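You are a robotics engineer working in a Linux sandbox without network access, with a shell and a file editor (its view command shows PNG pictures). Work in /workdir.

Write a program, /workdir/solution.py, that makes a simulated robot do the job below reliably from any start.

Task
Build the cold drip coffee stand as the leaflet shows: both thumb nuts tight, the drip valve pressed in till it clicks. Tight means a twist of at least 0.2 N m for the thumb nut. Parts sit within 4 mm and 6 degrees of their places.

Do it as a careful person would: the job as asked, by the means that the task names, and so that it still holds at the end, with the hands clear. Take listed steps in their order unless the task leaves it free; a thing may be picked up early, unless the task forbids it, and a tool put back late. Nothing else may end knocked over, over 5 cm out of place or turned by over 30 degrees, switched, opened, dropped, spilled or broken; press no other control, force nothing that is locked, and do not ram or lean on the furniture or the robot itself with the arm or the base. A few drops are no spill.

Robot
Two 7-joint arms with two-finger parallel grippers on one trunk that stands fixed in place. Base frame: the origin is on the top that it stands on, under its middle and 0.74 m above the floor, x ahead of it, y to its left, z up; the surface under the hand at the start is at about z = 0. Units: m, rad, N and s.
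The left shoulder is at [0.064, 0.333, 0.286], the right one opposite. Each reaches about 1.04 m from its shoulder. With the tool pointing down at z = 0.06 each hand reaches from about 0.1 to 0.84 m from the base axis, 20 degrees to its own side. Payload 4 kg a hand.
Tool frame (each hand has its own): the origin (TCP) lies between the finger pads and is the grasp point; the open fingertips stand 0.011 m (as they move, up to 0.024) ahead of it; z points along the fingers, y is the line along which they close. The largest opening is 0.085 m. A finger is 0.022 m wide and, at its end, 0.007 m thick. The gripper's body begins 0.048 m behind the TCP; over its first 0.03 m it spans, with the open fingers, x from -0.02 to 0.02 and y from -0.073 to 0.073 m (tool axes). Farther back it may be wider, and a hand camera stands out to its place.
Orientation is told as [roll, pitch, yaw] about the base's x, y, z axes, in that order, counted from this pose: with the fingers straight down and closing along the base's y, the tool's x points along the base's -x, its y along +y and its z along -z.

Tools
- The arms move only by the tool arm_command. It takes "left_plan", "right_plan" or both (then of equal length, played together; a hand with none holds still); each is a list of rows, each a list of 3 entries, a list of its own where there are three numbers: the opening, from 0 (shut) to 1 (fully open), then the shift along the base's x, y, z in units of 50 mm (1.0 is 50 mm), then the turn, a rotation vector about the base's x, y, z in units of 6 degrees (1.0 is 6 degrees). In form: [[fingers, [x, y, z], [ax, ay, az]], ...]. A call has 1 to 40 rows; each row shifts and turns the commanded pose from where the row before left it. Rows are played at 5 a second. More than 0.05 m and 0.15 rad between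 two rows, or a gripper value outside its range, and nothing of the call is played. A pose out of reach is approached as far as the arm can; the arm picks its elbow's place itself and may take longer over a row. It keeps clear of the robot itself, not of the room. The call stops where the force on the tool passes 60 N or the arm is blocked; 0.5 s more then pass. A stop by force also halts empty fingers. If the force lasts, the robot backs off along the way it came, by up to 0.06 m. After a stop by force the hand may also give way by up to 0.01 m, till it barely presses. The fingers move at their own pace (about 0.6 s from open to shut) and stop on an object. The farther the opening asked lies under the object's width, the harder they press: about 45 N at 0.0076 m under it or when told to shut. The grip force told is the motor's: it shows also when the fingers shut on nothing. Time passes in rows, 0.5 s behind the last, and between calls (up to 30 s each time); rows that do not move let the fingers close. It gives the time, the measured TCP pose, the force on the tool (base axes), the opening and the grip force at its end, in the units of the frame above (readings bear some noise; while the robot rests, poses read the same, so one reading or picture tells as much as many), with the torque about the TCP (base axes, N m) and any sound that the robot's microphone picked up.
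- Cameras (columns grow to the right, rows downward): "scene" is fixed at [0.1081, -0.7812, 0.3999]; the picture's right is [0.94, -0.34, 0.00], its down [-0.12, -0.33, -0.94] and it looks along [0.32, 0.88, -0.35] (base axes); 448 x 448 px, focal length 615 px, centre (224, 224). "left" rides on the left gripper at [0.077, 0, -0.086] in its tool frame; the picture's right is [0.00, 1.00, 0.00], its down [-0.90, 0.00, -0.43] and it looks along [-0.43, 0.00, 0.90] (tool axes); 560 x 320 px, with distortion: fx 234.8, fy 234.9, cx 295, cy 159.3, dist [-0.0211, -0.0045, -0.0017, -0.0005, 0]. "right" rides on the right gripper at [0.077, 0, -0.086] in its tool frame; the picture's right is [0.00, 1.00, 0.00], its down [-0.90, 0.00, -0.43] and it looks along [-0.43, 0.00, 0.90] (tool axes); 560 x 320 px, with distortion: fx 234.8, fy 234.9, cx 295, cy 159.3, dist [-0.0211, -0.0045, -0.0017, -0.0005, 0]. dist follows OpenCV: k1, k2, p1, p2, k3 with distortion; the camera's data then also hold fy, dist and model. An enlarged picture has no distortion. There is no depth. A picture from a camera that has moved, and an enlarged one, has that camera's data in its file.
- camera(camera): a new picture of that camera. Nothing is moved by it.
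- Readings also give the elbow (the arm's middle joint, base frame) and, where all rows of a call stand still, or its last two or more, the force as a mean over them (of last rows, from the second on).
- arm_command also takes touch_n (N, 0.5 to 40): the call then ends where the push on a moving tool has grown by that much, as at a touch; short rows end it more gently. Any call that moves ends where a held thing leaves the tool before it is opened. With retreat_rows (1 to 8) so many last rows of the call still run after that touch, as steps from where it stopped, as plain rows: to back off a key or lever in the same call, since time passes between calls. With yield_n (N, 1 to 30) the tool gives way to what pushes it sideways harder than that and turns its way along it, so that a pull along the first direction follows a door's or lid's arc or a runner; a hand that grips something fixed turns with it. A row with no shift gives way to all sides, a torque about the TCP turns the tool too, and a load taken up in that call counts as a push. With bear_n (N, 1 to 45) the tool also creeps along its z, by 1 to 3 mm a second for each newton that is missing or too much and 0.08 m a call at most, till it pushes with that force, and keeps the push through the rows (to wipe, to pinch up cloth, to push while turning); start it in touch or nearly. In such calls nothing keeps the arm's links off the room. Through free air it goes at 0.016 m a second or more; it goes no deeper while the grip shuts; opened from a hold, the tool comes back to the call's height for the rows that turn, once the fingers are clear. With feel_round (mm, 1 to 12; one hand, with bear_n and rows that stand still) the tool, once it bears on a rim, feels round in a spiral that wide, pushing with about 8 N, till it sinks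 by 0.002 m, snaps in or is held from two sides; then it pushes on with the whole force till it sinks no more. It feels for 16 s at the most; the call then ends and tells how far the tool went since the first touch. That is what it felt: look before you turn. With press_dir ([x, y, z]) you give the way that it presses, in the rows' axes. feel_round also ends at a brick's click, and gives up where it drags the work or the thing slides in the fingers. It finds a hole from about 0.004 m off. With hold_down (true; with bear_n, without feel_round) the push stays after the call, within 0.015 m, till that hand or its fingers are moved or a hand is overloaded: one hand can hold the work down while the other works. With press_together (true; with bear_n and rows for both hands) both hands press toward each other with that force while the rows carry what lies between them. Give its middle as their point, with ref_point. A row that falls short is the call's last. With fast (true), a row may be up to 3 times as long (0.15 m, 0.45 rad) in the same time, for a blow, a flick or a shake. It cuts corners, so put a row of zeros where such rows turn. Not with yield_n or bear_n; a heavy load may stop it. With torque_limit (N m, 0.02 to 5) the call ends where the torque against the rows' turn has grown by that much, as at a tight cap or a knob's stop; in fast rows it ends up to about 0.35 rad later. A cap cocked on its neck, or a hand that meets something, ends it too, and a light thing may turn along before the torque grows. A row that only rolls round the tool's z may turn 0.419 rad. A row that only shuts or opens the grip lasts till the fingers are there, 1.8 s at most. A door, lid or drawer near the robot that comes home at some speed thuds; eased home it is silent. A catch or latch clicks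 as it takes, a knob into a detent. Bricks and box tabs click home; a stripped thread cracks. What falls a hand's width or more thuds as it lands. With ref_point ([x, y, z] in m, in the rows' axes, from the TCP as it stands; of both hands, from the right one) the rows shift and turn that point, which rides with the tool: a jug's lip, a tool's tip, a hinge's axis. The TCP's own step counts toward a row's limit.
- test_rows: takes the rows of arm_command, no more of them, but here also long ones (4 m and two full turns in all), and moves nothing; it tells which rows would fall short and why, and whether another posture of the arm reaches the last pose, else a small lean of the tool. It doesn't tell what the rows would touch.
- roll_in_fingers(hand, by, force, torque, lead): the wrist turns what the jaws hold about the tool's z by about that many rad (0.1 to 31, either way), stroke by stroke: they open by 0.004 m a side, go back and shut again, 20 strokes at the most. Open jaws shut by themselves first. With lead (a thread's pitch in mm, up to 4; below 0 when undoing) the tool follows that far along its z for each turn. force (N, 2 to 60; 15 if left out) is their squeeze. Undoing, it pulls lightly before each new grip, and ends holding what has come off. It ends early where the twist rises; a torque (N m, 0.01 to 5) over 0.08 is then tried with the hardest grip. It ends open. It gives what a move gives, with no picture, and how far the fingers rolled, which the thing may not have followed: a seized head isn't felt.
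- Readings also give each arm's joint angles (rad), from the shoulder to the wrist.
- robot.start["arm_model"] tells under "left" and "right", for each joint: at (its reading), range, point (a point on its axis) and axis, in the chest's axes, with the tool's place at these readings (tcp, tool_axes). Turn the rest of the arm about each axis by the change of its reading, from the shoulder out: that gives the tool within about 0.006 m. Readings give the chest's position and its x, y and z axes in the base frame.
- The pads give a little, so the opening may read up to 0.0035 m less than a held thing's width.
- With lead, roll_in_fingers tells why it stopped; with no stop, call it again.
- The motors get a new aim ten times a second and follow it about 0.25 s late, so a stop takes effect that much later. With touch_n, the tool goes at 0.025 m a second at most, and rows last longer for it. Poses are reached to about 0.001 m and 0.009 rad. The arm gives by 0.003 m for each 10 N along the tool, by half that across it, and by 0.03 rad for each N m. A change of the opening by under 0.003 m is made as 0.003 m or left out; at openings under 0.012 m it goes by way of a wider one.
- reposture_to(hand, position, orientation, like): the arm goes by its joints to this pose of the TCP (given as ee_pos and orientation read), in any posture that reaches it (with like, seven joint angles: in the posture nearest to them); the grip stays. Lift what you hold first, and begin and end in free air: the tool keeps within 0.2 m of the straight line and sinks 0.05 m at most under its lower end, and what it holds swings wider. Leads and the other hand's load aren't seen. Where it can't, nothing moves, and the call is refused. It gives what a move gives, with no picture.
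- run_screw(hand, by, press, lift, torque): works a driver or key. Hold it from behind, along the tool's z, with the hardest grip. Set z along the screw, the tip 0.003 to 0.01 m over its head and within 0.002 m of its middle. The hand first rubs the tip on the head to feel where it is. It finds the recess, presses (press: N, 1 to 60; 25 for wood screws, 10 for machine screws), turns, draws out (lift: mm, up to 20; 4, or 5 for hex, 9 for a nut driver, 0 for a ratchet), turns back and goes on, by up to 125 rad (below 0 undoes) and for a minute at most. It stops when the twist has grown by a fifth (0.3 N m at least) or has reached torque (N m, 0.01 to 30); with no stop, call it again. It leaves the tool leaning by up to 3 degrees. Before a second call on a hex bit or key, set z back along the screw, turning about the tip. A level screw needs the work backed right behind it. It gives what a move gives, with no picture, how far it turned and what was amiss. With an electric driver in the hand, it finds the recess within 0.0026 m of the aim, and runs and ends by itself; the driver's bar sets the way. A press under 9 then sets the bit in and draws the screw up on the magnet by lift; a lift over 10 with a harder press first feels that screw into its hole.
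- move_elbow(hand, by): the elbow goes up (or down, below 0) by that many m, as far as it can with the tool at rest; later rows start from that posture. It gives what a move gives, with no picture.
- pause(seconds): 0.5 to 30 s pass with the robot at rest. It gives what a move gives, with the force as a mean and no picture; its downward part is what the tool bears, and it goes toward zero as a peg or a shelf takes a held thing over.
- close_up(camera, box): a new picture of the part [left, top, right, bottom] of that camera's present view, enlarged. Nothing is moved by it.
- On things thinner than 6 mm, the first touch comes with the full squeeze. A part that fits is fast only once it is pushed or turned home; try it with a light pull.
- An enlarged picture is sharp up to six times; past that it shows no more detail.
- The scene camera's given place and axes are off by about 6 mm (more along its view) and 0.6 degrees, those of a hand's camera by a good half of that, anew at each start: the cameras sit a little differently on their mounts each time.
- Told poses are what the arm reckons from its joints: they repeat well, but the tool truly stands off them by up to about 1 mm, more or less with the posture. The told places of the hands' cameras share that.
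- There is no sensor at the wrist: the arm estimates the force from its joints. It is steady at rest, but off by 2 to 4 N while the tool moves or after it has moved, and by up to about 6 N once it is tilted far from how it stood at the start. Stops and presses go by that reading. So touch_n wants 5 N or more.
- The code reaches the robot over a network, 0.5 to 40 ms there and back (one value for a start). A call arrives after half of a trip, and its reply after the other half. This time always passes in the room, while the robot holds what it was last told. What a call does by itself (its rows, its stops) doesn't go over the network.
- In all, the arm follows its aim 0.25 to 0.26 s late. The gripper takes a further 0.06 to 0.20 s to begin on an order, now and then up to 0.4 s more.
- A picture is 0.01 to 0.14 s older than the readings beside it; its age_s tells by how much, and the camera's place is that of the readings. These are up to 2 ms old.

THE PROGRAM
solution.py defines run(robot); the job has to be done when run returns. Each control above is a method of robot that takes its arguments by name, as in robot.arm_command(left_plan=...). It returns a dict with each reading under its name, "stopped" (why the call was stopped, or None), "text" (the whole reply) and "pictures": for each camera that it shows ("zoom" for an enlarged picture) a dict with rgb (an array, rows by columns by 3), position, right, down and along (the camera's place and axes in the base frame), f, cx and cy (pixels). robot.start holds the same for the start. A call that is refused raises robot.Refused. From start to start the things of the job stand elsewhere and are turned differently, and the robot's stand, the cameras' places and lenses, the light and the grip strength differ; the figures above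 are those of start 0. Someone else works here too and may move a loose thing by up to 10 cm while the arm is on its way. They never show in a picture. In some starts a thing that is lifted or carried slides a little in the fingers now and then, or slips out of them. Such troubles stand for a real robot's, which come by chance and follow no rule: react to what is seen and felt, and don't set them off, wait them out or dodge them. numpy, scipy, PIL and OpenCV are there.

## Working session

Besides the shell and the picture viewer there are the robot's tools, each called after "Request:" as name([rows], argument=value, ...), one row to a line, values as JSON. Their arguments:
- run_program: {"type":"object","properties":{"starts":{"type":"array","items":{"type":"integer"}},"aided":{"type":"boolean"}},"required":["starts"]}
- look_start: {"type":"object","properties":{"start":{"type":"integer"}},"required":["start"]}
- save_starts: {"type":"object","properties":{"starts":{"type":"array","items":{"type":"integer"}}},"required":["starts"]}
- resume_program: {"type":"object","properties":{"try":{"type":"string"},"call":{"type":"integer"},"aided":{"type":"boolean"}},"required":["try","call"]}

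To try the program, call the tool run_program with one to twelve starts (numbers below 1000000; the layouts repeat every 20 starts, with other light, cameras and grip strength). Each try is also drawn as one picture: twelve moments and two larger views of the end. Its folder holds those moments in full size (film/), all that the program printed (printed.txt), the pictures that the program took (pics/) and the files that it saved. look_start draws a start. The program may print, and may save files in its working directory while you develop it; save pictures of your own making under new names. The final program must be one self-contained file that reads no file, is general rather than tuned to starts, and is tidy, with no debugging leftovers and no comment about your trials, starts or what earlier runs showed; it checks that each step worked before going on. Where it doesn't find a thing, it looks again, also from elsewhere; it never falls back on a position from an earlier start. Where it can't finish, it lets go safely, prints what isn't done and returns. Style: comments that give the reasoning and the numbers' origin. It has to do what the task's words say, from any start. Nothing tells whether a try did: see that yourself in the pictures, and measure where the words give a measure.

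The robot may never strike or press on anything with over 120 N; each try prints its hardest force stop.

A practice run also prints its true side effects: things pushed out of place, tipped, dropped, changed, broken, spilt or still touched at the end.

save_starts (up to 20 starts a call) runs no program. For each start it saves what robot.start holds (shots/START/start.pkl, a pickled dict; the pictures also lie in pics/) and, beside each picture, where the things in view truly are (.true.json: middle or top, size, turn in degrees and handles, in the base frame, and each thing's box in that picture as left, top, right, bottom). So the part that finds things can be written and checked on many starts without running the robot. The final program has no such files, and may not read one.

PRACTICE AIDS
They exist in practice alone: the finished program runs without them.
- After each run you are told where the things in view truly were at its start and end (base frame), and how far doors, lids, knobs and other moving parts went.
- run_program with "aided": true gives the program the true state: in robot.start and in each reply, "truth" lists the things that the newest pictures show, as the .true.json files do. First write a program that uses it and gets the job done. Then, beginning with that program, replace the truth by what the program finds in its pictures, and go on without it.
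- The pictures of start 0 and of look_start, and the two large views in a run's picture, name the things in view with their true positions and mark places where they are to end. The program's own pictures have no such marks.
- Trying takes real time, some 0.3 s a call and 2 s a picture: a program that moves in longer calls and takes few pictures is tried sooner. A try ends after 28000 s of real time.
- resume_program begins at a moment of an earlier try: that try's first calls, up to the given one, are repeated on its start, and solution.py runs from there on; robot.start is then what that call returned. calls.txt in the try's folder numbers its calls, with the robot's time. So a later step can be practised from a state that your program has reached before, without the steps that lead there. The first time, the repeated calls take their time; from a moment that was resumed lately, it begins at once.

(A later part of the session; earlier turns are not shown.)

```bash
cd /workdir && cat src/h_job.py src/z_run.py
```

```text
# ----------------------------------------------------------------------------
# Picking up and setting down
# ----------------------------------------------------------------------------

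TOUCH = 7.0         # N: well over the 2 to 4 N by which the force reading wanders
CREEP = 0.0075      # m/s: a stop comes 0.25 s late, that is 2 mm or 6 N at this speed
# The hand is not quite where it is told, nor quite so turned.
ARM_ERROR = np.diag([0.8 * MM, 0.8 * MM, 0.4 * MM, 0.1 * DEG, 0.1 * DEG, 0.3 * DEG])


def level(moved, pivot):
    """What of a motion lies in the table's plane."""
    return motion(np.r_[(apply(moved, pivot) - pivot)[:2], 0, 0, 0, yaw_of(moved)], pivot)


class Handler(Planner):
    move = None         # the move that is under way

    def locate(self, arm, things, usual, utmost, view=None, pivot=None):
        """How the things stand off their believed pose in a close picture."""
        view = view or arm.camera.look(np.vstack([t.skin() for t in things]), 12 * MM)
        pivot = things[0].middle() if pivot is None else pivot
        found = track([view], things, self.screens(*things), usual, utmost, pivot)
        note("locate", things[0].kind.name, found, view, things, self.screens(*things), arm, pivot)
        return found

    @staticmethod
    def lower(arm, by, speed=0.025):
        """Goes straight down; tells whether something was touched on the way."""
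        before = arm.aim
        reply = arm.line(shifted(arm.aim, -UP * by), speed=speed, touch_n=TOUCH, still=1)
        if reply["stopped"]:
            arm.aim = shifted(before, UP * (arm.pose[2, 3] - before[2, 3]))
        note("lower", by / MM, bool(reply["stopped"]), (arm.pose[:3, 3] - before[:3, 3]) / MM, arm.force)
        return bool(reply["stopped"])

    def descend(self, arm, height, speed=0.025):
        """Lowers the tool to this height, or until it bears. Tells if it does.

        The force is only estimated, so a touch counts when a second try gets no further.
        """
        for _ in range(4):
            before = arm.pose[2, 3]
            if not self.lower(arm, before - height, speed):
                return False
            if before - arm.pose[2, 3] < 1.2 * MM:
                break
            speed = CREEP
        return True

    def sink(self, arm, height, speed=0.025):
        """As descend, for the held part's underside."""
        return self.descend(arm, height + arm.pose[2, 3] - arm.load.pose[2, 3], speed)

    @staticmethod
    def lift(arm, height):
        reply = arm.line(shifted(arm.aim, UP * max(0, height - arm.aim[2, 3])), speed=0.1, still=1)
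        if reply["stopped"]:
            raise Trouble(f"the {arm.name} arm was stopped as it rose: {reply['stopped']}")

    def in_hand(self, arm, view=None):
        """Corrects the held part's pose by a close picture.

        It may have slid down, as far as the pads reach on it, and swung between them. One picture
        hardly tells how far off a thing is, so each fit starts from the hold as it was taken,
        and only a clear change counts as a new hold.
        """
        part, none, y = arm.load, np.zeros(3), arm.pose[:3, 1]
        part.pose = arm.pose @ inverse(arm.hold.grip)
        overlap = part.skin()[:, 2].max() - apply(arm.pose, Outline(arm.width).fingers)[:, 2].min()
        ways = np.array([np.r_[UP * MM, none], np.r_[np.cross(y, UP) * MM, none], np.r_[y * MM, none], np.r_[none, y * DEG]])
        slide = np.clip(overlap / MM, 5, 28)
        for utmost in ((slide, 0.6, 0.4, 8), (slide, 9, 0.4, 15)):
            found = self.locate(arm, [part], ways * np.c_[[0.6, 0.5, 0.4, 0.25]], ways * np.c_[list(utmost)],
                                view, apply(arm.pose, (0, 0, 0.012)))
            if found.bears_out(part):
                change = np.linalg.norm(apply(found.moved, part.skin()) - part.skin(), axis=1).max()
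                part.pose = found.moved @ part.pose
                if change > 2.5 * MM:
                    note("SLID", part.kind.name, change / MM)
                    arm.hold = dataclasses.replace(arm.hold, grip=inverse(part.pose) @ arm.pose)
                return
            view = None
        arm.lose_load()

    def sight(self, arm, part, usual, utmost):
        """Corrects a resting part's pose, and tells by how much. More than 5 mm calls for a new plan."""
        found = self.locate(arm, [part], part.ways(usual), part.ways(utmost))
        if not found.bears_out(part) or np.linalg.norm(apply(found.moved, part.middle()) - part.middle()) > 5 * MM:
            raise Trouble(f"the {part.kind.name} is not where it was")
        part.pose = found.moved @ part.pose
        return found.moved

    def reach(self, move):
        """Brings the hand, by sight, to its hold on the part."""
        arm, part, stance = move.arm, move.part, move.pick
        self.move = move
        self.park(arm.other)
        self.travel(arm, stance.above, move.hold.opening)
        arm.settle(self.sight(arm, part, 1.5 * MM, 10 * MM) @ stance.above)
        if self.descend(arm, stance.pose[2, 3]):
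            if arm.pose[2, 3] > stance.pose[2, 3] + 2.5 * MM:
                raise Trouble(f"the fingers met something on their way to the {part.kind.name}")
            self.lift(arm, arm.aim[2, 3] + 2 * MM)      # off what the part rests on
        if move.hold.width:
            self.sight(arm, part, 0.7 * MM, 5 * MM)

    def push(self, move):
        """Pushes slowly, so that a round part does not roll away, and looks where it has ended."""
        arm, shove = move.arm, (move.put.pose - move.pick.pose)[:3, 3]
        self.pushes.append(unit(shove))
        self.reach(move)
        arm.line(shifted(arm.aim, shove), speed=0.015, touch_n=TOUCH, still=1)
        arm.line(shifted(arm.aim, -4 * MM * unit(shove)))
        move.part.pose = move.goal
        self.withdraw()
        self.review(move.part)

    def pick(self, move):
        arm, hold, part = move.arm, move.hold, move.part
        self.reach(move)
        arm.grip(0.0)
        note("grip", arm.width / MM, arm.force)
        if abs(arm.width - hold.width) > 4 * MM:
            arm.grip(hold.opening)
            raise Trouble(f"the fingers did not shut on the {part.kind.name}")
        # The pads have drawn it to their middle, and square to them.
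        y, (_, across, axis) = arm.pose[:3, 1], part.pose[:3, :3].T
        normal = unit(y - (y @ axis) * axis if part.kind.round else across * (y @ across))
        part.pose = motion(np.r_[0, 0, 0, np.cross(normal, y)], arm.pose[:3, 3]) @ part.pose
        part.pose = shifted(part.pose, y * (y @ (arm.pose[:3, 3] - part.pose[:3, 3])))
        arm.load, arm.hold = part, dataclasses.replace(hold, grip=inverse(part.pose) @ arm.pose)
        self.lift(arm, move.pick.above[2, 3])
        self.in_hand(arm)

    def carry(self, move):
        """Takes the part to above its goal; the hand gives way by as much as the part has slid."""
        arm, self.move = move.arm, move
        self.park(arm.other)
        hangs = apply(inverse(arm.hold.grip) - inverse(move.hold.grip), arm.load.kind.skin) @ move.put.above[2, :3]
        self.travel(arm, shifted(move.put.above, -UP * min(0, hangs.min())))

    @staticmethod
    def bringing(arm, goal, height):
        """The tool's pose at which the held part is over the goal, as it is to rest there, but this high."""
        part = arm.load
        spin = yaw_of(inverse(goal) @ part.pose)
        if not part.kind.round:
            spin = np.pi * np.round(spin / np.pi)
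        return shifted(goal, UP * (height - goal[2, 3])) @ frame(rot=rot_z(spin)) @ inverse(part.pose) @ arm.pose

    def let_go(self, move, goal):
        """Takes the push off, opens the hand and rises from the part."""
        arm = move.arm
        arm.load, move.part.pose = None, goal
        arm.line(shifted(arm.aim, UP * (arm.pose[2, 3] - arm.aim[2, 3])))
        arm.grip(move.hold.release)
        self.lift(arm, move.put.above[2, 3])

    def set_down(self, move):
        arm, part, goal = move.arm, move.part, move.goal
        self.carry(move)
        self.in_hand(arm)
        arm.settle(self.bringing(arm, goal, part.pose[2, 3]))
        if not self.sink(arm, goal[2, 3] + 4 * MM):
            self.sink(arm, goal[2, 3] - 5 * MM, CREEP)
        self.in_hand(arm)
        # Beside a part that is laid on its side, the fingertips may be the first to touch.
        if part.pose[2, 3] > goal[2, 3] + (12 if is_lying(goal) else 5) * MM:
            raise Trouble(f"the {part.kind.name} does not come to rest on the table")
        self.let_go(move, goal)

    def withdraw(self):
        """After a trouble: takes the hand straight up, out of what it is at."""
        if not self.move:
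            return
        arm, hold = self.move.arm, self.move.hold
        stance = min(self.move.pick, self.move.put, key=lambda s: np.linalg.norm((s.pose - arm.pose)[:2, 3]))
        if not arm.load and arm.opening == 0 and hold.width:
            arm.grip(0.0)
            if arm.width > hold.width / 2:
                stance = self.shed(self.move)
            arm.grip(hold.opening if stance is self.move.pick else hold.release)
        self.lift(arm, stance.above[2, 3])
        self.move = None

    def shed(self, move):
        """Sets down a part that has slipped and still hangs in the fingers, who knows how."""
        arm, part, stance = move.arm, move.part, move.pick
        if np.linalg.norm((stance.pose - arm.pose)[:2, 3]) > 0.02:
            arm.load, arm.hold = part, dataclasses.replace(move.hold, width=arm.width, final=False)
            part.pose = arm.pose @ inverse(arm.hold.grip)
            aside = self.plan_aside(part)
            if not aside:
                raise Trouble(f"there is no room to set the {part.kind.name} down")
            # It hangs lower than it was held, by half its height at the most.
            part.pose = shifted(part.pose, -UP * part.kind.height / 2)
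            self.lift(arm, arm.aim[2, 3] + part.kind.height / 2)
            self.travel(arm, shifted(aside.put.above, UP * part.kind.height / 2))
            arm.load, part.pose, stance = None, NOWHERE, aside.put
        self.descend(arm, stance.pose[2, 3])
        return stance


# ----------------------------------------------------------------------------
# Building the stand
# ----------------------------------------------------------------------------

ATTEMPTS = 8
PITCH = 1.25        # mm: the rods are M8
FIRM = 42.0         # N: more than any push fit needs, and under the 60 N at which the arm stops
# Where a part is tried, in mm from where the pictures have its place: ahead of the camera, which
# they tell least well, and aside. It has 1 to 2 mm of play.
TRIES = [(0, 0), (0, 0), (1.5, 0), (-1.5, 0), (0, 1.2), (0, -1.2), (3, 0), (-3, 0)]


class Builder(Handler):
    doubt = False       # whether the stand has just been sought, for not showing from the hand's place

    def step_aside(self, arm, points):
        """Moves a little, if need be, so that the held part does not hide these points from the camera."""
        outline = Outline(arm.width, apply(inverse(arm.pose), arm.load.skin()))
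        side = arm.pose[:3, 1]
        ahead = np.cross(side, UP)
        points = np.vstack([points + UP * 2 * MM, points + 5 * MM * ahead])
        options = []
        for x, y, z in itertools.product((0, 0.03, 0.06), (0, 0.055, -0.055), (0, 0.03)):
            shift = x * ahead + y * side + z * UP
            T = shifted(arm.aim, shift)
            if arm.slack(T) > 0.03 and arm.gap(T, outline, self.solids(arm.load)) > 12 * MM:
                hiding = Thing(arm.load.kind, shifted(arm.load.pose, shift)).solids()
                shown = arm.camera.foresee(T).shows(points, hiding).mean()
                options.append((shown - 2 * np.linalg.norm(shift), tuple(shift)))
        shift = np.array(max(options, default=(0, (0, 0, 0)))[1])
        if shift.any():
            arm.line(shifted(arm.aim, shift), still=1)

    def find_stand(self, arm, step):
        """Checks that the stand is where it was, and corrects its pose by what shows of it."""
        tips = apply(self.base.pose, [(x * MM, 0, z * MM) for x in RODS for z in (LOWER, ROD_TOP)])
        points = np.vstack([tips, apply(self.goal(step), step.rims)])
        view, middle = arm.camera.look(points, 15 * MM), points.mean(0)
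        found = self.locate(arm, self.stand(), ARM_ERROR, on_table(3 * MM, 1 * DEG), view, middle)
        self.doubt = not (found.bears_out(self.base) or self.doubt)
        if self.doubt:
            self.deck = self.top() + 12 * MM
            raise Trouble("the stand does not show where it was")
        if found.bears_out(self.base):
            self.move_stand(level(found.moved, middle))

    def find_mouth(self, arm, step, with_load=False):
        """Looks closely at where the part is to go in, and corrects that by it."""
        rims, host = apply(self.goal(step), step.rims), self.host(step)
        points = [rims + UP * 5 * MM, rims - UP * 22 * MM] + [arm.load.skin()] * with_load
        view, middle = arm.camera.look(np.vstack(points), 12 * MM), rims.mean(0)
        if with_load:
            self.in_hand(arm, view)
        # With the mouth hidden, too little shows to tell a large shift from a likeness of other edges.
        shown = view.shows(rims + UP * 2 * MM, self.screens(host)).mean() > 0.25
        found = self.locate(arm, [host], ARM_ERROR, on_table((3 if shown else 0.5) * MM), view, middle)
        if found.bears_out(host) and found.points >= 25:
            for thing in self.stand() if host is self.base else [host]:
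                thing.pose = level(found.moved, middle) @ thing.pose

    def insert(self, arm, step):
        """Brings the held part down through the mouth. Where it bears too early, it is raised and tried again."""
        part, side = arm.load, arm.pose[:3, 1]
        # It may have slid by a few mm that do not show. On the mouth's rim it would be much higher.
        slack, jams = min(0.6 * (step.mouth - step.bears), 6 * MM), 0
        for ahead, aside in TRIES:
            self.find_mouth(arm, step, with_load=True)
            goal = shifted(self.goal(step), (ahead * np.cross(UP, side) + aside * side) * MM)
            arm.settle(self.bringing(arm, goal, step.mouth + 4 * MM))
            note("shot", arm.camera.look(apply(self.goal(step), step.rims), 20 * MM), arm, self)
            inside = step.mouth - 6 * MM
            deep = inside > step.bears + 10 * MM
            if not (deep and (self.sink(arm, inside, CREEP) or self.sink(arm, step.bears + 4 * MM))):
                self.sink(arm, step.bears - 6 * MM, CREEP)
            if abs(part.pose[2, 3] - step.bears) > 2 * MM:
                self.in_hand(arm)
            note("seat", (part.pose[2, 3] - step.bears) / MM, (part.pose[:2, 3] - goal[:2, 3]) / MM)
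            if -3 * MM < part.pose[2, 3] - step.bears < slack:
                return
            note("RETRY", part.kind.name, (part.pose[2, 3] - step.bears) / MM)
            # If it sticks well past the mouth, it is cocked or the hand is in the way; no shift mends that.
            jams += part.pose[2, 3] < step.mouth - 12 * MM
            self.lift(arm, arm.pose[2, 3] + step.mouth + 15 * MM - part.pose[2, 3])
            if jams == 2:
                break
        arm.hold = dataclasses.replace(arm.hold, final=False)       # it is to be set down and taken anew
        raise Trouble(f"the {part.kind.name} does not go into its place")

    def put(self, move, step):
        arm, part = move.arm, move.part
        self.carry(move)
        self.in_hand(arm)
        self.find_stand(arm, step)
        height = max(part.pose[2, 3], self.top() + 0.02)
        self.lift(arm, arm.pose[2, 3] + height - part.pose[2, 3])
        if step.kind is not JUG:        # the recess is too far down to be seen better from aside
            self.step_aside(arm, apply(self.goal(step), step.rims))
            self.find_mouth(arm, step)
        arm.settle(self.bringing(arm, self.goal(step), height))
        if height > step.mouth + 40 * MM and self.sink(arm, step.mouth + 20 * MM):
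            raise Trouble(f"the {part.kind.name} met something on its way down")
        try:
            self.insert(arm, step)
        except Slip:
            # Once through the mouth, it can only come to rest in its place.
            if (arm.pose @ inverse(arm.hold.grip))[2, 3] > step.mouth - 2 * MM:
                raise
            note("SLIPPED IN", part.kind.name)
        self.let_go(move, self.goal(step))

    def inspect(self, step, part):
        """Looks from two sides, with the hand empty, whether the part is in its place."""
        before, part.pose = part.pose, self.goal(step)
        views, stand = self.look_round(part, *self.stand()), self.stand()
        found = track(views, stand, self.screens(*stand), ARM_ERROR, on_table(8 * MM, 3 * DEG), part.middle())
        note("inspect", "stand", found, views, stand, self.screens(*stand), None, part.middle())
        if found.bears_out(self.base):
            moved = level(found.moved, part.middle())
            self.move_stand(moved)
            part.pose = moved @ part.pose
            shifts = np.eye(6)[:3]
            found = track(views, [part], self.screens(part), shifts * MM, shifts * 8 * MM, part.middle())
            note("inspect", part.kind.name, found, views, [part], self.screens(part), None, part.middle())
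            if found.bears_out(part):
                part.pose = found.moved @ part.pose
                return
        part.pose = before
        raise Trouble(f"the {part.kind.name} does not show in its place")

    def place(self, step):
        """Gets a part to its place, by as many moves as that takes, and returns it."""
        for _ in range(ATTEMPTS):
            for part in self.loose:
                goal = self.goal(step)
                if (part.kind is step.kind and part not in [arm.load for arm in self.arms] and is_upright(part.pose)
                        and np.linalg.norm((part.pose - goal)[:3, 3]) < 3.5 * MM):
                    part.pose = shifted(goal, (part.pose - goal)[:3, 3] * [1, 1, 0])
                    self.loose.remove(part)
                    self.fitted.append(part)
                    return part
            move = self.next_move(step)
            note("STEP", move.part.kind.name, move.final, move.arm.name, np.round(np.arctan2(move.hold.grip[0, 2], -move.hold.grip[2, 2]) / DEG), move.merit)
            if not move.hold.width:
                self.push(move)
                continue
            if not move.arm.load:
                self.pick(move)
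            if not move.final:
                self.set_down(move)
                continue
            try:
                self.put(move, step)
            except Slip as slip:
                print(f"Looking whether it has fallen into its place, since {slip}.")
                self.withdraw()
            self.move = None
            self.inspect(step, move.part)
        raise Trouble(f"the {step.kind.name} does not stay in its place")

    def tighten(self, step, nut):
        """Runs the nut down its rod, and tightens it."""
        move = self.plan_work(nut, HOLDS[NUT][:1])
        arm, along = move.arm, np.array([[0, 0, 1.0, 0, 0, 0]])

        def roll(by, torque):
            # The light squeeze slips at about 0.2 N m, so the nut cannot be overrun; the torque
            # is then reached slowly, with the hardest grip.
            reply = arm.read(self.robot.roll_in_fingers(hand=arm.name, by=by, force=15, torque=torque,
                                                        lead=PITCH * np.sign(by)))
            arm.aim, arm.opening = arm.pose, arm.width
            note("screw", by, torque, reply["stopped"], reply["fingers rolled"], reply["strokes"], arm.pose[:3, 3] / MM, arm.width / MM)
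            return "torque" in str(reply["stopped"])

        self.reach(move)
        for _ in range(ATTEMPTS):
            arm.grip(move.hold.release)
            arm.settle(move.hold.tool(nut.pose, yaw_of(arm.pose @ inverse(move.hold.grip)) - yaw_of(nut.pose)))
            tight = roll(min(16, 4 + 2 * np.pi * abs(nut.pose[2, 3] - step.place[2, 3]) / (PITCH * MM)), 0.3)
            found = self.locate(arm, [nut], np.vstack([on_table(0.3 * MM), along * 3 * MM]),
                                np.vstack([on_table(1 * MM), along * 7 * MM]))
            if not found.bears_out(nut):
                raise Trouble("the thumb nut does not show on its rod")
            nut.pose = found.moved @ nut.pose
            note("nut", (nut.pose[2, 3] - step.place[2, 3]) / MM)
            if tight and nut.pose[2, 3] < step.place[2, 3] + 1.5 * MM:
                # The twist is read to about 0.1 N m, hence twice the 0.2 N m that count as tight.
                roll(0.5, 0.4)
                self.withdraw()
                return
            if tight:
                note("BINDS")
                roll(-6.5, 0.4)     # it binds above the shelf: back by a turn, and anew
        raise Trouble("the thumb nut does not come tight")

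    def clicked(self):
        return any(word in sound for arm in self.arms for sound in arm.sounds for word in ("snap", "click"))

    def press(self, valve):
        """Pushes the valve down with shut fingers till it clicks. The arm gives, so that 2 mm add some 6 N."""
        if self.clicked():
            return
        move = self.plan_work(valve, PRESSES)
        arm = move.arm
        self.reach(move)
        start, rest = arm.aim, arm.force
        for depth in np.arange(4, 36, 2) * MM:
            reply = arm.line(shifted(start, -UP * depth), speed=CREEP, still=2)
            note("press", depth / MM, (arm.pose[:3, 3] - start[:3, 3]) / MM, arm.force - rest, arm.sounds)
            if self.clicked() or reply["stopped"] or np.linalg.norm(arm.force - rest) > FIRM:
                break
        self.withdraw()
        if not self.clicked():
            raise Trouble("the drip valve does not click")

    def persist(self, work, *args):
        """Does the work. After a trouble it takes the hand away, looks the table over and begins anew."""
        for attempt in range(ATTEMPTS):
            try:
                if attempt:
                    suspect = self.move and self.move.part
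                    self.withdraw()
                    if self.leaflet:
                        self.review(suspect)
                return work(*args)
            except (Trouble, self.robot.Refused) as trouble:
                note("trouble", trouble)
                if attempt + 1 == ATTEMPTS:
                    raise
                if self.move and not isinstance(trouble, Slip):
                    self.snags[self.move.arm, self.move.hold] += 1
                print(f"Looking again, since {trouble}.")

    def do(self, step):
        self.snags.clear()
        self.pushes.clear()
        for arm in self.arms:
            arm.sounds.clear()
        part = self.persist(self.place, step)
        if step.kind is NUT:
            self.persist(self.tighten, step, part)
        if step.kind is VALVE:
            self.persist(self.press, part)

    def leave(self):
        """Sets down what is still held, and takes both hands out of the way."""
        with contextlib.suppress(Trouble):
            self.withdraw()
        for arm in self.arms:
            with contextlib.suppress(Trouble):
                move = arm.load and self.plan_aside(arm.load)
                if move:
                    self.set_down(move)
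        for arm in self.arms:
            with contextlib.suppress(Trouble):
                self.park(arm)


def run(robot):
    builder, to_do = Builder(robot), list(STEPS)
    try:
        builder.persist(builder.survey)
        while to_do:
            builder.do(to_do[0])
            del to_do[0]
        print("The stand is built: both thumb nuts are tight and the drip valve has clicked in.")
    except (Trouble, robot.Refused) as trouble:
        print(f"Stopped, since {trouble}. Not done: {', '.join(step.kind.name for step in to_do)}.")
    with contextlib.suppress(robot.Refused):
        builder.leave()
```

```bash
cd /workdir && cat src/f_task.py; sed -n 66,125p src/b_parts.py
```

```text
# ----------------------------------------------------------------------------
# The table: what stands where, and getting about over it
# ----------------------------------------------------------------------------

KIT = (SHELF, SHELF, LONG, LONG, SHORT, SHORT, TANK, CUP, NUT, NUT, VALVE, CUP_LID, TANK_LID, FILTER, JUG)
SURE = 0.27         # a thing that is there scores well above this, and a look-alike well below


def viewpoint(arm, target, distance, heading, tilt):
    """The tool's pose that shows the target in the middle of what the fingers leave free."""
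    T = tool_pose((0, 0, 0), heading, tilt)
    ray = tool_pose((0, 0, 0), heading, tilt + 10 * DEG)[:3, 2]
    return shifted(T, target - distance * ray - apply(T, arm.camera.mount[:3, 3]))


class Bench:
    def __init__(self, robot):
        self.robot = robot
        self.arms = [Arm(robot, name) for name in HANDS]
        self.arms[0].other, self.arms[1].other = self.arms[::-1]
        self.base, self.leaflet, self.block, self.table = None, None, None, TABLE
        self.loose, self.fitted, self.holders = [], [], []
        self.place_wall(NEAREST_EDGE)
        # The height that things of unknown place may have: at first, that of the rods.
        self.deck = (ROD_TOP + 12) * MM

    def place_wall(self, edge):
        self.edge = edge
        self.room = [SIDE_WALL, POST_GUARD, *POST] + [s.moved(standing(edge, 0)) for s in FAR_WALL]
        for arm in self.arms:
            arm.room = self.room

    def stand(self):
        return [self.base] + self.fitted

    def top(self):
        return max(s.high[2] for s in solids_of(self.stand()))

    def things(self):
        return [t for t in (self.base, self.leaflet, self.block) if t] + self.fitted + self.loose

    def screens(self, *without):
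        return solids_of(t for t in self.things() if t not in without)

    def solids(self, *without):
        return self.screens(*without) + self.holders

    def travel(self, arm, goal, opening=None):
        """Takes the tool, and what it holds, to the goal through free air."""
        if opening is not None and opening < arm.width - 3 * MM:
            arm.grip(opening)
        outline = Outline(arm.width if opening is None else opening,
                          arm.load and apply(inverse(arm.pose), arm.load.skin()))
        for _ in range(4):
            arm.aim = arm.pose
            routes = (arm.route(arm.aim, end, outline, self.solids(arm.load), self.deck, spare)
                      for spare in (0.02, 0.008, 0.0) for end in (goal, arm.home)
                      if end is goal or arm.off(end, 0.02, 0.2))
            legs = next(filter(None, routes), None)
            if legs is None:
                break
            reply = arm.follow(legs, opening)
            if reply["stopped"]:
                raise Trouble(f"the {arm.name} arm was stopped on its way: {reply['stopped']}")
            arm.straighten()
            if not arm.off(goal, 4 * MM, 0.03):
                return
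        raise NoWay(f"the {arm.name} arm finds no way")

    def park(self, arm):
        if arm.off(arm.home, 0.02, 0.2):
            self.travel(arm, arm.home)

    def views_from(self, arm, poses, points=None, margin=15 * MM):
        """Pictures from those of the poses at which the open hand has room."""
        self.park(arm.other)
        outline, views = Outline(FULL_OPEN), []
        for T in poses:
            if (arm.slack(T) > 0.05 and arm.gap(T, outline, self.solids()) > 0.02
                    and arm.route(arm.home, T, outline, self.solids(), self.deck)):
                with contextlib.suppress(NoWay):
                    self.travel(arm, T, FULL_OPEN)
                    views.append(arm.camera.look(points, margin))
        return views

    def look_round(self, thing, *others, margin=15 * MM):
        """Two close pictures of the thing and those others, from directions that show most of the thing."""
        middle, screens = thing.middle(), self.screens(thing)
        points, views = np.vstack([t.skin() for t in (thing, *others)]), []
        for arm in sorted((a for a in self.arms if not a.load), key=lambda a: np.linalg.norm(a.pose[:3, 3] - middle)):
            poses = [viewpoint(arm, middle, 0.33, heading * DEG, tilt * DEG)
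                     for heading in range(0, 360, 30) for tilt in (30, 15, -5)]
            shown = [(len(arm.camera.foresee(T).contour([thing], screens)[0]), T) for T in poses if arm.slack(T) > 0.1]
            for _, T in sorted(shown, key=lambda option: -option[0]):
                ray = unit(apply(T, arm.camera.mount[:3, 3]) - middle)
                if len(views) < 2 and all(ray @ unit(v.pose[:3, 3] - middle) < np.cos(35 * DEG) for v in views):
                    views += self.views_from(arm, [T], points, margin)
            if len(views) == 2:
                break
        return views

    def sweeps(self):
        """For each free hand four views of its half of the table, from other places each time."""
        height = max(0.38, self.top() + 0.06) if self.base else 0.38
        for dx, dy, turn in ((0, 0, 90), (0.07, -0.06, 130), (-0.04, 0.08, 50)):
            seen = {}
            for arm in self.arms:
                poses = [tool_pose((min(x + dx, self.edge - 0.28), arm.side * (y + dy) + 0.02, height),
                                   -arm.side * turn * DEG, -8 * DEG)
                         for x, y in ((0.24, 0.50), (0.46, 0.46), (0.46, 0.18), (0.24, 0.12))]
                seen[arm] = [] if arm.load else self.views_from(arm, poses)
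            yield seen

    def find_wall(self):
        """Looks ahead, on both sides of the leaflet, for where the table meets the wall."""
        views = []
        for arm in self.arms:
            views += self.views_from(arm, [tool_pose((0.45, arm.side * 0.5 + 0.02, 0.36), 0, 30 * DEG)])
        if views:
            self.place_wall(max(NEAREST_EDGE, far_edge(views)))
        note("edge", self.edge, views)

    def calibrate(self, arm):
        """Looks at the base from above on four sides and aslant from two; failing that, from between these."""
        middle, views = self.base.pose[:3, 3] + UP * 0.13, []
        sights = [(k * 90, -12, 0.33) for k in range(4)] + [(90, 28, 0.40), (270, 28, 0.40)]
        for heading in yaw_of(self.base.pose) + np.array([0, 45 * DEG]):
            poses = [viewpoint(arm, middle, distance, heading + turn * DEG, tilt * DEG)
                     for turn, tilt, distance in sights]
            views += self.views_from(arm, sorted(poses, key=lambda T: arm.chain.angles(T)[6]), self.base.skin())
            if arm.camera.calibrate(views, self.base, []):
                return
        raise Trouble(f"the {arm.name} camera does not make out the base")

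    def sightings(self, views, kind, rests, known, riders=()):
        """Where one more thing of this kind may be, the likeliest first. A rest is a posture and the ground under it."""
        fixed = [arm.foot() for arm in self.arms] + self.room
        found = [pair for rest in rests for pair in detect(views, kind, *rest, known, fixed, riders)]
        return sorted(found, key=lambda pair: -pair[0])

    def seek(self, views, kind, known, riders=()):
        """One more thing of this kind that stands as it was laid out, if the views leave no doubt."""
        found = self.sightings(views, kind, [(frame(UP * kind.rest), self.table)], known, riders)
        note("detect", kind.name, [(round(s, 2), (t.middle() / MM).round().tolist()) for s, t in found[:2]])
        return next((thing for sure, thing in found if sure > SURE), None)

    def find_holders(self, views):
        """The rows of sleeves and of shelves tell how their holders stand. The block's turn has to be seen."""
        def under(*kinds):
            places = np.array([t.pose[:2, 3] for t in self.loose if t.kind in kinds])
            x, y = np.linalg.svd(places - places.mean(0))[2][0]
            return standing(*places.mean(0), 0, np.arctan2(y, x))

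        blocks = [Thing(BLOCK, under(VALVE) @ standing(0, 0, 0, yaw * DEG)) for yaw in range(0, 90, 10)]
        found, block = max(((fit(views, [t], self.screens(), on_table(2 * MM, 5 * DEG), t.middle(), 1), t)
                            for t in blocks), key=lambda pair: pair[0].support)
        self.block = Thing(BLOCK, found.moved @ block.pose)
        self.holders = [s.moved(under(LONG, SHORT)) for s in PEG_BOARD] + [s.moved(under(SHELF)) for s in RACK]
        note("block", found.support, yaw_of(found.moved @ block.pose) / DEG)

    def survey(self):
        """Finds the wall and the base, calibrates the cameras on the base, and finds all else."""
        self.base = None
        for arm in sorted(self.arms, key=lambda arm: -abs(arm.pose[1, 3])):
            arm.camera.error = np.eye(4)
            arm.straighten()
            self.park(arm)
        self.find_wall()
        seen, missing = {arm: [] for arm in self.arms}, BASE
        for sweep in self.sweeps():
            for arm in self.arms:
                seen[arm] += sweep[arm]
            views = sum(seen.values(), [])
            if not self.base:
                self.table = table_top(views)
                self.base = self.seek(views, BASE, [])
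                if not self.base:
                    continue
                for arm in self.arms[::-1]:
                    self.calibrate(arm)
                    for view in seen[arm]:
                        view.pose = view.pose @ arm.camera.error
            found = []
            for missing in (LEAFLET, *KIT):
                found.append(self.seek(views, missing, [self.base] + found))
                if not found[-1]:
                    break
            else:
                self.leaflet, *self.loose = found
                self.find_holders(views)
                self.deck = DECK
                return
        raise Trouble(f"the {missing.name} is nowhere to be seen")

    def move_stand(self, moved):
        for thing in self.stand():
            thing.pose = moved @ thing.pose

    def follow_stand(self, views):
        """Finds the stand, even if it has been moved; tells whether it is seen."""
        stand = self.stand()
        found = track(views, stand, self.screens(*stand), self.base.ways(1.5 * MM), self.base.ways(10 * MM),
                      self.base.middle())
        note("follow", found.support, found.points, (found.moved @ self.base.pose - self.base.pose)[:2, 3] / MM)
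        if found.bears_out(self.base):
            self.move_stand(found.moved)
            return True
        riders = [Thing(t.kind, inverse(self.base.pose) @ t.pose) for t in self.fitted]
        base = self.seek(views, BASE, [self.leaflet], riders=riders)
        if base:
            self.move_stand(base.pose @ inverse(self.base.pose))
        return bool(base)

    def still_there(self, views, thing):
        found = refine(views, [thing], self.screens(thing), thing.ways(1.5 * MM), thing.middle())
        note("there", thing.kind.name, found.support, found.points)
        if found.bears_out(thing):
            thing.pose = found.moved @ thing.pose
        return found.bears_out(thing)

    def recover(self, views, thing, known):
        """Seeks a thing in any posture and on any flat top, and looks closely at the likeliest places."""
        kind, before, tried = thing.kind, thing.pose, []
        grounds = [self.table] + [s for s in self.solids(self.leaflet, *self.loose) if s.half[:2].min() > 0.02]
        rests = [(frame(UP * kind.rest), self.table)] * bool(kind.rest) + list(itertools.product(kind.postures, grounds))
        for sure, hint in self.sightings(views, kind, rests, known):
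            near = hint.middle()
            if sure > SURE / 3 and len(tried) < 3 and all(np.linalg.norm(near - other) > 0.04 for other in tried):
                tried.append(near)
                thing.pose = hint.pose
                close = self.look_round(thing, margin=30 * MM) or views
                pose = examine(close, kind, rests, near, solids_of(known))
                note("hint", kind.name, sure, near / MM, lean_of(hint.pose) / DEG, pose is not None and lean_of(pose) / DEG)
                note("recover", kind.name, Fit(np.eye(4)) if pose is None else refine(close, [Thing(kind, pose)], solids_of(known), thing.ways(0.1 * MM), near), close, [Thing(kind, hint.pose if pose is None else pose)], solids_of(known))
                if pose is not None:
                    thing.pose = pose
                    return True
        thing.pose = before
        return False

    def review(self, suspect=None):
        """Looks the table over for things that have fallen or been moved; with a hand full, only for the stand.

        The suspect is sought anew in any case. A thing that shows nowhere else may just be hidden where it was.
        """
        views, missing = [], [self.base]
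        for sweep in self.sweeps():
            views += sum(sweep.values(), [])
            if not self.follow_stand(views):
                self.deck = self.top() + 12 * MM
                continue
            self.deck = DECK
            if any(arm.load for arm in self.arms):
                return
            missing = [t for t in self.loose if t is suspect or not self.still_there(views, t)]
            for thing in list(missing):
                if self.recover(views, thing, [t for t in self.things() if t not in missing]):
                    missing.remove(thing)
            if not missing:
                return
        for thing in missing:
            if thing is self.base or thing.pose is NOWHERE:
                raise Trouble(f"the {thing.kind.name} is nowhere to be seen")

    def contour(self, eye):
        """All edges as they would show from this eye (in the shape's own frame)."""
        edges = list(self.edges)
        if unit(eye - UP * self.height / 2)[2] > np.cos(20 * DEG):
            edges += self.through
        for r0, z0, r1, z1, x in self.walls:
            east, north, height = eye / MM - [x, 0, 0]
            r = r0 + (r1 - r0) * (height - z0) / (z1 - z0)
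            if abs(r) < 0.8 * np.hypot(east, north):
                for side in (1, -1):
                    a = np.arctan2(north, east) + side * np.arccos(r / np.hypot(east, north))
                    c, s = np.cos(a), np.sin(a)
                    edges.append(line((x + r0 * c, r0 * s, z0), (x + r1 * c, r1 * s, z1)))
        return edges


RODS, ROD_TOP = (70, -70), 264
PLATE_TOP, RECESS_FLOOR = 22, 16
FOOT, FLOOR = 16, 20        # cup and tank: the foot that hangs in a shelf's hole, and the floor inside

BASE = Kind("base",
            [box(-95, 95, -55, 55, 0, PLATE_TOP - 0.6)]
            + [cylinder(3.9, PLATE_TOP, ROD_TOP - 1.5, x) for x in RODS]
            + [cylinder(2.9, ROD_TOP - 1.5, ROD_TOP, x) for x in RODS],
            [*rectangle(94.8, 55, PLATE_TOP - 0.6), ring(31.05, PLATE_TOP)]
            + [ring(r, ROD_TOP - z, x) for x in RODS for r, z in ((2.9, 0), (4, 1.5), (3.9, 17))],
            [(r, z0, r, z1, x) for x in RODS for r, z0, z1 in ((3.85, PLATE_TOP, 246), (4, 247, 262))],
            WOOD, [17], is_round=False)


def sleeve(name, length):
    return Kind(name, [cylinder(9.5, 0, length)], [ring(r, z) for r in (5.25, 9.5) for z in (0, length)],
                [(9.5, 0, 9.5, length, 0)], BLACK, [10, length / 2, length - 3], rest=10, pitches=(0, 90))


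def beaker(name, height, colour):
    return Kind(name,
                [cylinder(19.5, 0, FOOT), cylinder(27.4, FOOT, FLOOR), cylinder(27.4, FLOOR, height, bore=24.4)],
                [ring(19.5, 0), ring(27.4, FOOT), ring(27.4, height), ring(24.4, height)],
                [(19.5, 0, 19.5, FOOT, 0), (27.4, FOOT, 27.4, height, 0)],
                colour, [FLOOR + 2, height - 5], pitches=(0, 90, 180))


def lid(name, hole, colour):
    return Kind(name, [cylinder(23.5, 0, 7), cylinder(27.5, 7, 15, bore=hole)],
                [ring(hole, 0), ring(23.5, 2), ring(27.5, 7), ring(27.5, 15), ring(hole + 3, 15)],
                [(27.5, 7, 27.5, 15, 0)], colour, [13], pitches=(0, 90, 180))


LONG, SHORT = sleeve("long sleeve", 120), sleeve("short sleeve", 85)
CUP, TANK = beaker("grounds cup", 68, ORANGE), beaker("water tank", 101, BLUE)
CUP_LID, TANK_LID = lid("cup lid", 8, BLACK), lid("tank lid", 5, WHITE)
SHELF = Kind("shelf", [box(-88, 88, -28, 28, 0, 10, bore=21)],
             [*rectangle(88, 28, 10), *rectangle(88, 28, 0), ring(21.5, 10)]
             + [ring(5.5, 10, x) for x in RODS], [], WOOD, [9], rest=12, is_round=False)
JUG = Kind("jug",
           [cylinder(29, 0, 60), cylinder(25.5, 60, 70), cylinder(22.5, 70, 86), cylinder(24, 86, 92, bore=21)],
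           [ring(28, 1.3), ring(25.8, 4.4), ring(24, 92), ring(21.3, 92)],
           outline((28.8, 2), (28.8, 60), (22.1, 77.7), (24, 92))
```

```bash
cd /workdir && cat src/dev.py src/dev_wedge.py && cat tmp/off.py tmp/ed.py && ls runs/036_start0 | head -50
```

```text
# ---- development only
import pickle, time, traceback, sys, os, glob
np.set_printoptions(precision=2, suppress=True, linewidth=200)
PROBE=None; LOG=[]; TL=[]; TRUTH={}; _n=[0]; CALLS=[0]
KINDS={k.name:k for k in (BASE,LEAFLET,BLOCK,*KIT)}
def _draw(view,things,screens,name):
    k=2
    im=cv2.resize(np.clip(view.rgb[...,::-1],0,255).astype(np.uint8),None,fx=k,fy=k,interpolation=cv2.INTER_CUBIC)
    m=Match(view,things,screens,0.6*MM)
    for p,c in zip(view.project(m.points),m.clear):
        cv2.circle(im,tuple(np.round(((p+0.5)*k-0.5)*16).astype(int)),20,(0,int(255*min(1,c*1.5)),int(255*(1-c))),-1,cv2.LINE_AA,4)
    cv2.imwrite(name,im,[cv2.IMWRITE_JPEG_QUALITY,88])
def _ps(ss): return [(s.pose,s.half,s.radius,s.bore) for s in ss]
def _pack(v): return dict(rgb=v.rgb.astype(np.uint8),f=v.f,cx=v.centre[0],cy=v.centre[1],pose=v.pose,robot=_ps(v.robot))
_f=[]
def say(*a):
    if not _f: _f.append(open('notes.txt','w'))
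    print(*a,file=_f[0],flush=True)
def both(*a): say(*a); print(*a)
def note(tag,*a):
    if tag in ('locate','inspect','recover'):
        name,f,views,things,screens=a[:5]; views=views if isinstance(views,list) else [views]
        P=things[0].pose if len(a)<7 or a[6] is None else frame(a[6]); Q=f.moved@P; d=(Q[:3,3]-P[:3,3])/MM; w=turn_between(P,Q)/DEG
        tool=None; arm=a[5] if len(a)>5 else None
        if arm:
            tool=arm.pose; h=np.arctan2(tool[1,1],tool[0,1])-np.pi/2; R=rot_z(h); d=d@R; w=w@R
        say(f'  #{_n[0]+1} {"held" if arm and arm.load is things[0] else tag} {name}{"+"*(len(things)>1)}: sup {f.support:.2f} n {f.points} shift {d} turn {w}',f'views {len(views)}'*(tag!='locate'))
        for view in views[:2]:
            _n[0]+=1
            _draw(view,[Thing(t.kind,f.moved@t.pose) for t in things],screens,f'v{_n[0]:03d}.jpg')
            LOG.append(dict(n=_n[0],tag=tag,view=_pack(view),things=[(t.kind.name,t.pose.copy()) for t in things],screens=_ps(screens),moved=f.moved,tool=tool,truth=dict(TRUTH)))
    elif tag=='edge':
        both('edge %.3f'%a[0]); pickle.dump([_pack(v) for v in a[1]],open('edge.pkl','wb'))
    elif tag=='shot':
        _n[0]+=1; view,arm,b=a; th=b.stand()+[arm.load]*bool(arm.load)
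        _draw(view,th,[],f'v{_n[0]:03d}.jpg')
        LOG.append(dict(n=_n[0],tag=tag,view=_pack(view),things=[(t.kind.name,t.pose.copy()) for t in th],tool=arm.pose,truth=dict(TRUTH)))
    elif tag=='short' and 'changed by as much' in str(a[1]): pass
    elif tag=='STATE':
        b,k=a; T=lambda t:(t.kind.name,t.pose)
        pickle.dump(dict(base=T(b.base),leaflet=T(b.leaflet),loose=[T(t) for t in b.loose],fitted=[T(t) for t in b.fitted],holders=_ps(b.holders),table=_ps([b.table]),edge=b.edge,block=b.block.pose,
            arms=[(x.aim,x.opening,x.camera.error,x.camera.mount,x.camera.picture) for x in b.arms],calls=CALLS[0]),open(f'state{k}.pkl','wb'))
        say(f'== state {k} at call {CALLS[0]}')
    else: (both if tag[:4].isupper() and tag!='STEP' else say)((f'[{CALLS[0]}] ' if tag in ('STEP','trouble') else '  ')+tag,*[f'{x:.2f}' if isinstance(x,(float,np.floating)) else x for x in a])
class Counting:
    def __init__(s,r): s.r=r; s.Refused=r.Refused; s.start=r.start
    def __getattr__(s,n):
        def f(**k):
            CALLS[0]+=1; x=getattr(s.r,n)(**k)
            for key in x:
                if 'sound' in key or 'heard' in key or 'microphone' in key: say('   SOUND',key,x[key])
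            if x.get('truth'): TRUTH['last']=x['truth']; TL.append((CALLS[0],x.get('clock'),x['truth']))
            for ln in x['text'].split('\n'):
                if not ln.startswith(('left_','right_','chest ','clock','stops so far','hardest press','left joints','right joints','picture','truth')) and n!='close_up' and 'changed by as much' not in ln and ln.strip(): say('   TEXT',n,ln[:300]) if not ln.startswith(('fingers rolled','strokes')) else 0
            return x
        return f
def run(robot):
    robot=Counting(robot); first=0
    cfg=eval(open('/workdir/tmp/resume.txt').read() or 'None')
    if robot.start['clock']>0:
        folder,first=cfg
        st=pickle.load(open(f'/workdir/runs/{folder}/state{first}.pkl','rb')); CALLS[0]=st['calls']
        robot.start=dict(robot.start); robot.start['pictures']={h:a[4] for h,a in zip(HANDS,st['arms'])}
    b=Builder(robot)
    try:
        if robot.start['clock']>0:
            T=lambda t:Thing(KINDS[t[0]],t[1])
            b.base,b.leaflet,b.loose,b.fitted=T(st['base']),T(st['leaflet']),[T(t) for t in st['loose']],[T(t) for t in st['fitted']]
            b.holders=[Solid(*s) for s in st['holders']]; b.table=Solid(*st['table'][0]); b.place_wall(st['edge']); b.deck=DECK
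            if 'block' in st: b.block=Thing(BLOCK,st['block'])
            else:
                keep=b.loose; b.loose=[T(t) for t in pickle.load(open(f'/workdir/runs/{folder}/state0.pkl','rb'))['loose']]; b.find_holders([]); b.loose=keep
            for x,a in zip(b.arms,st['arms']): x.aim,x.opening,x.camera.error,x.camera.mount=a[:4]
        else:
            b.persist(b.survey)
            say('cal',[(a.camera.error[:3,3]/MM,turn_between(np.eye(4),a.camera.error)/MM) for a in b.arms],b.base.pose[:2,3]/MM,yaw_of(b.base.pose)/DEG)
        if PROBE: PROBE(b,robot)
        for k in range(first,len(STEPS)) if not PROBE else []:
            note('STATE',b,k)
            b.do(STEPS[k]); print(k,end=' ')
    except Exception as e:
        say(traceback.format_exc()); print('ENDED',repr(e))
    try: b.leave()
    except Exception as e: say(traceback.format_exc()); print('LEAVE',repr(e))
    pickle.dump(LOG,open('log.pkl','wb')); pickle.dump(TL,open('truths.pkl','wb'))

def _truth(part):
    names={'shelf':'stand shelf','jug':'coffee jug','filter':'steel filter'}
    t=[x for x in TRUTH.get('last') or [] if x['name']==names.get(part.kind.name,part.kind.name)]
    return sorted([((np.array(x['centre'])/MM).round().tolist(),x['tilt']) for x in t],key=lambda x:np.linalg.norm(part.middle()/MM-x[0]))[:1]
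def _wedges(b,robot):
    rng=np.random.default_rng(int(abs(robot.start['left_ee_pos'][0]*1e4+robot.start['right_ee_pos'][1]*1e7+robot.start['pictures']['left']['rgb'].sum())))
    kinds=[LONG,SHORT,VALVE,TANK,CUP,JUG,FILTER,NUT]; p=np.array([3,3,3,1,1,1,1,.5])
    for n,k in enumerate(rng.choice(len(kinds),NDROPS,replace=False,p=p/p.sum())):
        K=kinds[k]; part=[t for t in b.loose if t.kind is K][0]; note('STATE',b,100+n); P=K.postures[0 if K is VALVE else 1]
        b.snags.clear(); b.pushes.clear()
        def lay():
            walls=[('board',b.holders[0]),('rack',b.holders[5]),('block',b.block.solids()[0]),('base',b.base.solids()[0]),('leaflet',b.leaflet.solids()[1])]
            for _ in range(60):
                name,w=walls[rng.integers(5)]; side=rng.integers(4) if name in('block','base') else rng.choice([1,3])
                R=w.pose[:3,:3]@rot_z(side*np.pi/2); hx,hy=w.half[[side%2,1-side%2]]; r=np.abs(apply(P,K.skin)[:,1]).max()
                c=w.pose[:3,3]+R[:,0]*(hx+r+0.028)+R[:,1]*rng.uniform(-.5,.5)*hy
                goal=standing(*c[:2],0,np.arctan2(R[1,1],R[0,1])+np.pi*rng.integers(2))@P
                if not(0.15<c[0]<0.62) or gap_between(apply(goal,K.skin),b.solids(part)+b.room)<0.02: continue
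                move=b.plan([part],[goal],False,0.3)
                if not move: continue
                keep=part.pose; part.pose=goal; shove=-R[:,0]*0.031; pm=None
                for T in fingers_behind(part,unit(shove),3*MM):
                    for arm in b.arms:
                        with b.parked(arm.other): st=not pm and push_stances(arm,T,shove,part,b.solids(part),0.4)
                        if st: pm=Move(arm,Hold(np.eye(4),0,0,0,False),part,shifted(goal,shove),*st,False)
                    if pm: break
                part.pose=keep
                if pm:
                    both('LAY',K.name,'by',name); b.pick(move); b.set_down(move)
                    try: b.push(pm)
                    except Trouble as e: both('  (',e,')'); b.withdraw(); b.review(part)
                    b.pushes.clear(); return
            raise Trouble('no wedge')
        def back():
            for _ in range(6):
                both(' ',part.middle().__mul__(1e3).round().tolist(),round(lean_of(part.pose)/DEG),'true',_truth(part),'gap',round(gap_between(part.skin(),b.solids(part))/MM))
                if is_upright(part.pose): return
                others=[t for t in b.loose if t.kind is K and t is not part]
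                for t in others: t.kind=_twin(K)
                try: move=b.next_move(Step(K,0,290,BASE,300,4))
                finally:
                    for t in others: t.kind=K
                if not move.hold.width: both('  PUSH',((move.put.pose-move.pick.pose)[:3,3]/MM).round(),round(move.merit,2)); b.push(move); continue
                both("  take", move.part.kind.name, move.arm.name, np.round(np.arctan2(move.hold.grip[0, 2], -move.hold.grip[2, 2]) / DEG), round(move.pick.merit,2))
                b.pick(move)
                if move.final: b.carry(move); b.in_hand(move.arm); both('  held',(part.middle()/MM).round(1).tolist(),_truth(part)); b.set_down(b.plan_aside(part)); return
                b.set_down(move); b.look_round(part)
        try: lay(); b.persist(back)
        except Trouble as e:
            both('FAILED',part.kind.name,e); b.leave(); b.loose.remove(part)
def _twin(K):
    import copy
    T=copy.copy(K); HOLDS[T]=HOLDS[K]; return T
PROBE=_wedges; NDROPS=3; ATTEMPTS=3
import os,sys
sys.path.insert(0,'/workdir')
exec(open('/workdir/dv.py').read().replace("for n in ('a_geometry','b_parts','c_vision')","for n in [os.path.basename(f)[:-3] for f in sorted(glob.glob('/workdir/src/[a-h]_*.py'))]"))
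def note(*a): pass
class R0: start=_st
def load_state(run,k):
    st=pickle.load(open(glob.glob(f'/workdir/runs/{run}*/state{k}.pkl')[0],'rb')); b=Builder(R0)
    T=lambda t:Thing(KK[t[0]],t[1])
    b.base,b.leaflet,b.loose,b.fitted=T(st['base']),T(st['leaflet']),[T(t) for t in st['loose']],[T(t) for t in st['fitted']]
    b.holders=[Solid(*s) for s in st['holders']]; b.table=Solid(*st['table'][0]); b.place_wall(st.get('edge',0.8)); b.deck=DECK; b.block=Thing(BLOCK,st['block']) if 'block' in st else None
    for x,a in zip(b.arms,st['arms']):
        x.aim,x.opening,x.camera.error,x.camera.mount=a[:4]; x.pose=x.aim; x.width=x.opening; x.angles=x.chain.angles(x.pose); x.elbow=x.chain.forward(x.angles)[1]
    return b
def run_views(run,first,last,b=None):
    """wide views of a run's pictures between two calls, with calibrated poses"""
    import json
    d=glob.glob(f'/workdir/runs/{run}*')[0]; out=[]
    for fn in sorted(glob.glob(d+'/pics/*_zoom.json')):
        n=int(os.path.basename(fn).split('_')[0])
        if first<=n<=last:
            p=json.load(open(fn)); p['rgb']=cv2.imread(fn[:-4]+'png')[...,::-1]; out.append((n,p))
    return out
def sub(p,*pairs):
    p='/workdir/src/'+p+'.py'; s=open(p).read()
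    for a,b in zip(pairs[::2],pairs[1::2]):
        assert s.count(a)==1,(p,s.count(a),a)
        s=s.replace(a,b)
    open(p,'w').write(s)
def between(p,a,b,new):
    p='/workdir/src/'+p+'.py'; s=open(p).read(); i=s.index(a); j=s.index(b,i) if b else len(s)
    open(p,'w').write(s[:i]+new+s[j:])
calls.txt
edge.pkl
film
film.png
log.pkl
notes.txt
pics
printed.txt
solution.py
state100.pkl
state101.pkl
state102.pkl
truths.pkl
v001.jpg
v002.jpg
v003.jpg
v004.jpg
v005.jpg
v006.jpg
v007.jpg
v008.jpg
v009.jpg
v010.jpg
v011.jpg
v012.jpg
v013.jpg
v014.jpg
v015.jpg
v016.jpg
v017.jpg
v018.jpg
v019.jpg
v020.jpg
v021.jpg
v022.jpg
v023.jpg
v024.jpg
v025.jpg
v026.jpg
v027.jpg
v028.jpg
v029.jpg
v030.jpg
v031.jpg
v032.jpg
v033.jpg
v034.jpg
v035.jpg
v036.jpg
v037.jpg
```

```bash
cd /workdir && for s in 0 2 8; do echo "=== $s"; grep -nE "WEDGE|PROBE|STEP|trouble|SLID|CASE|lay|push" runs/036_start$s/notes.txt | cut -c1-170 | head -50; done
```

```text
=== 0
89:  SLID drip valve 18.34
92:  SLID drip valve 19.65
=== 2
788:[698] trouble no hand finds room to fit the long sleeve
828:[724] trouble no hand finds room to fit the long sleeve
868:[750] trouble no hand finds room to fit the long sleeve
=== 8
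```

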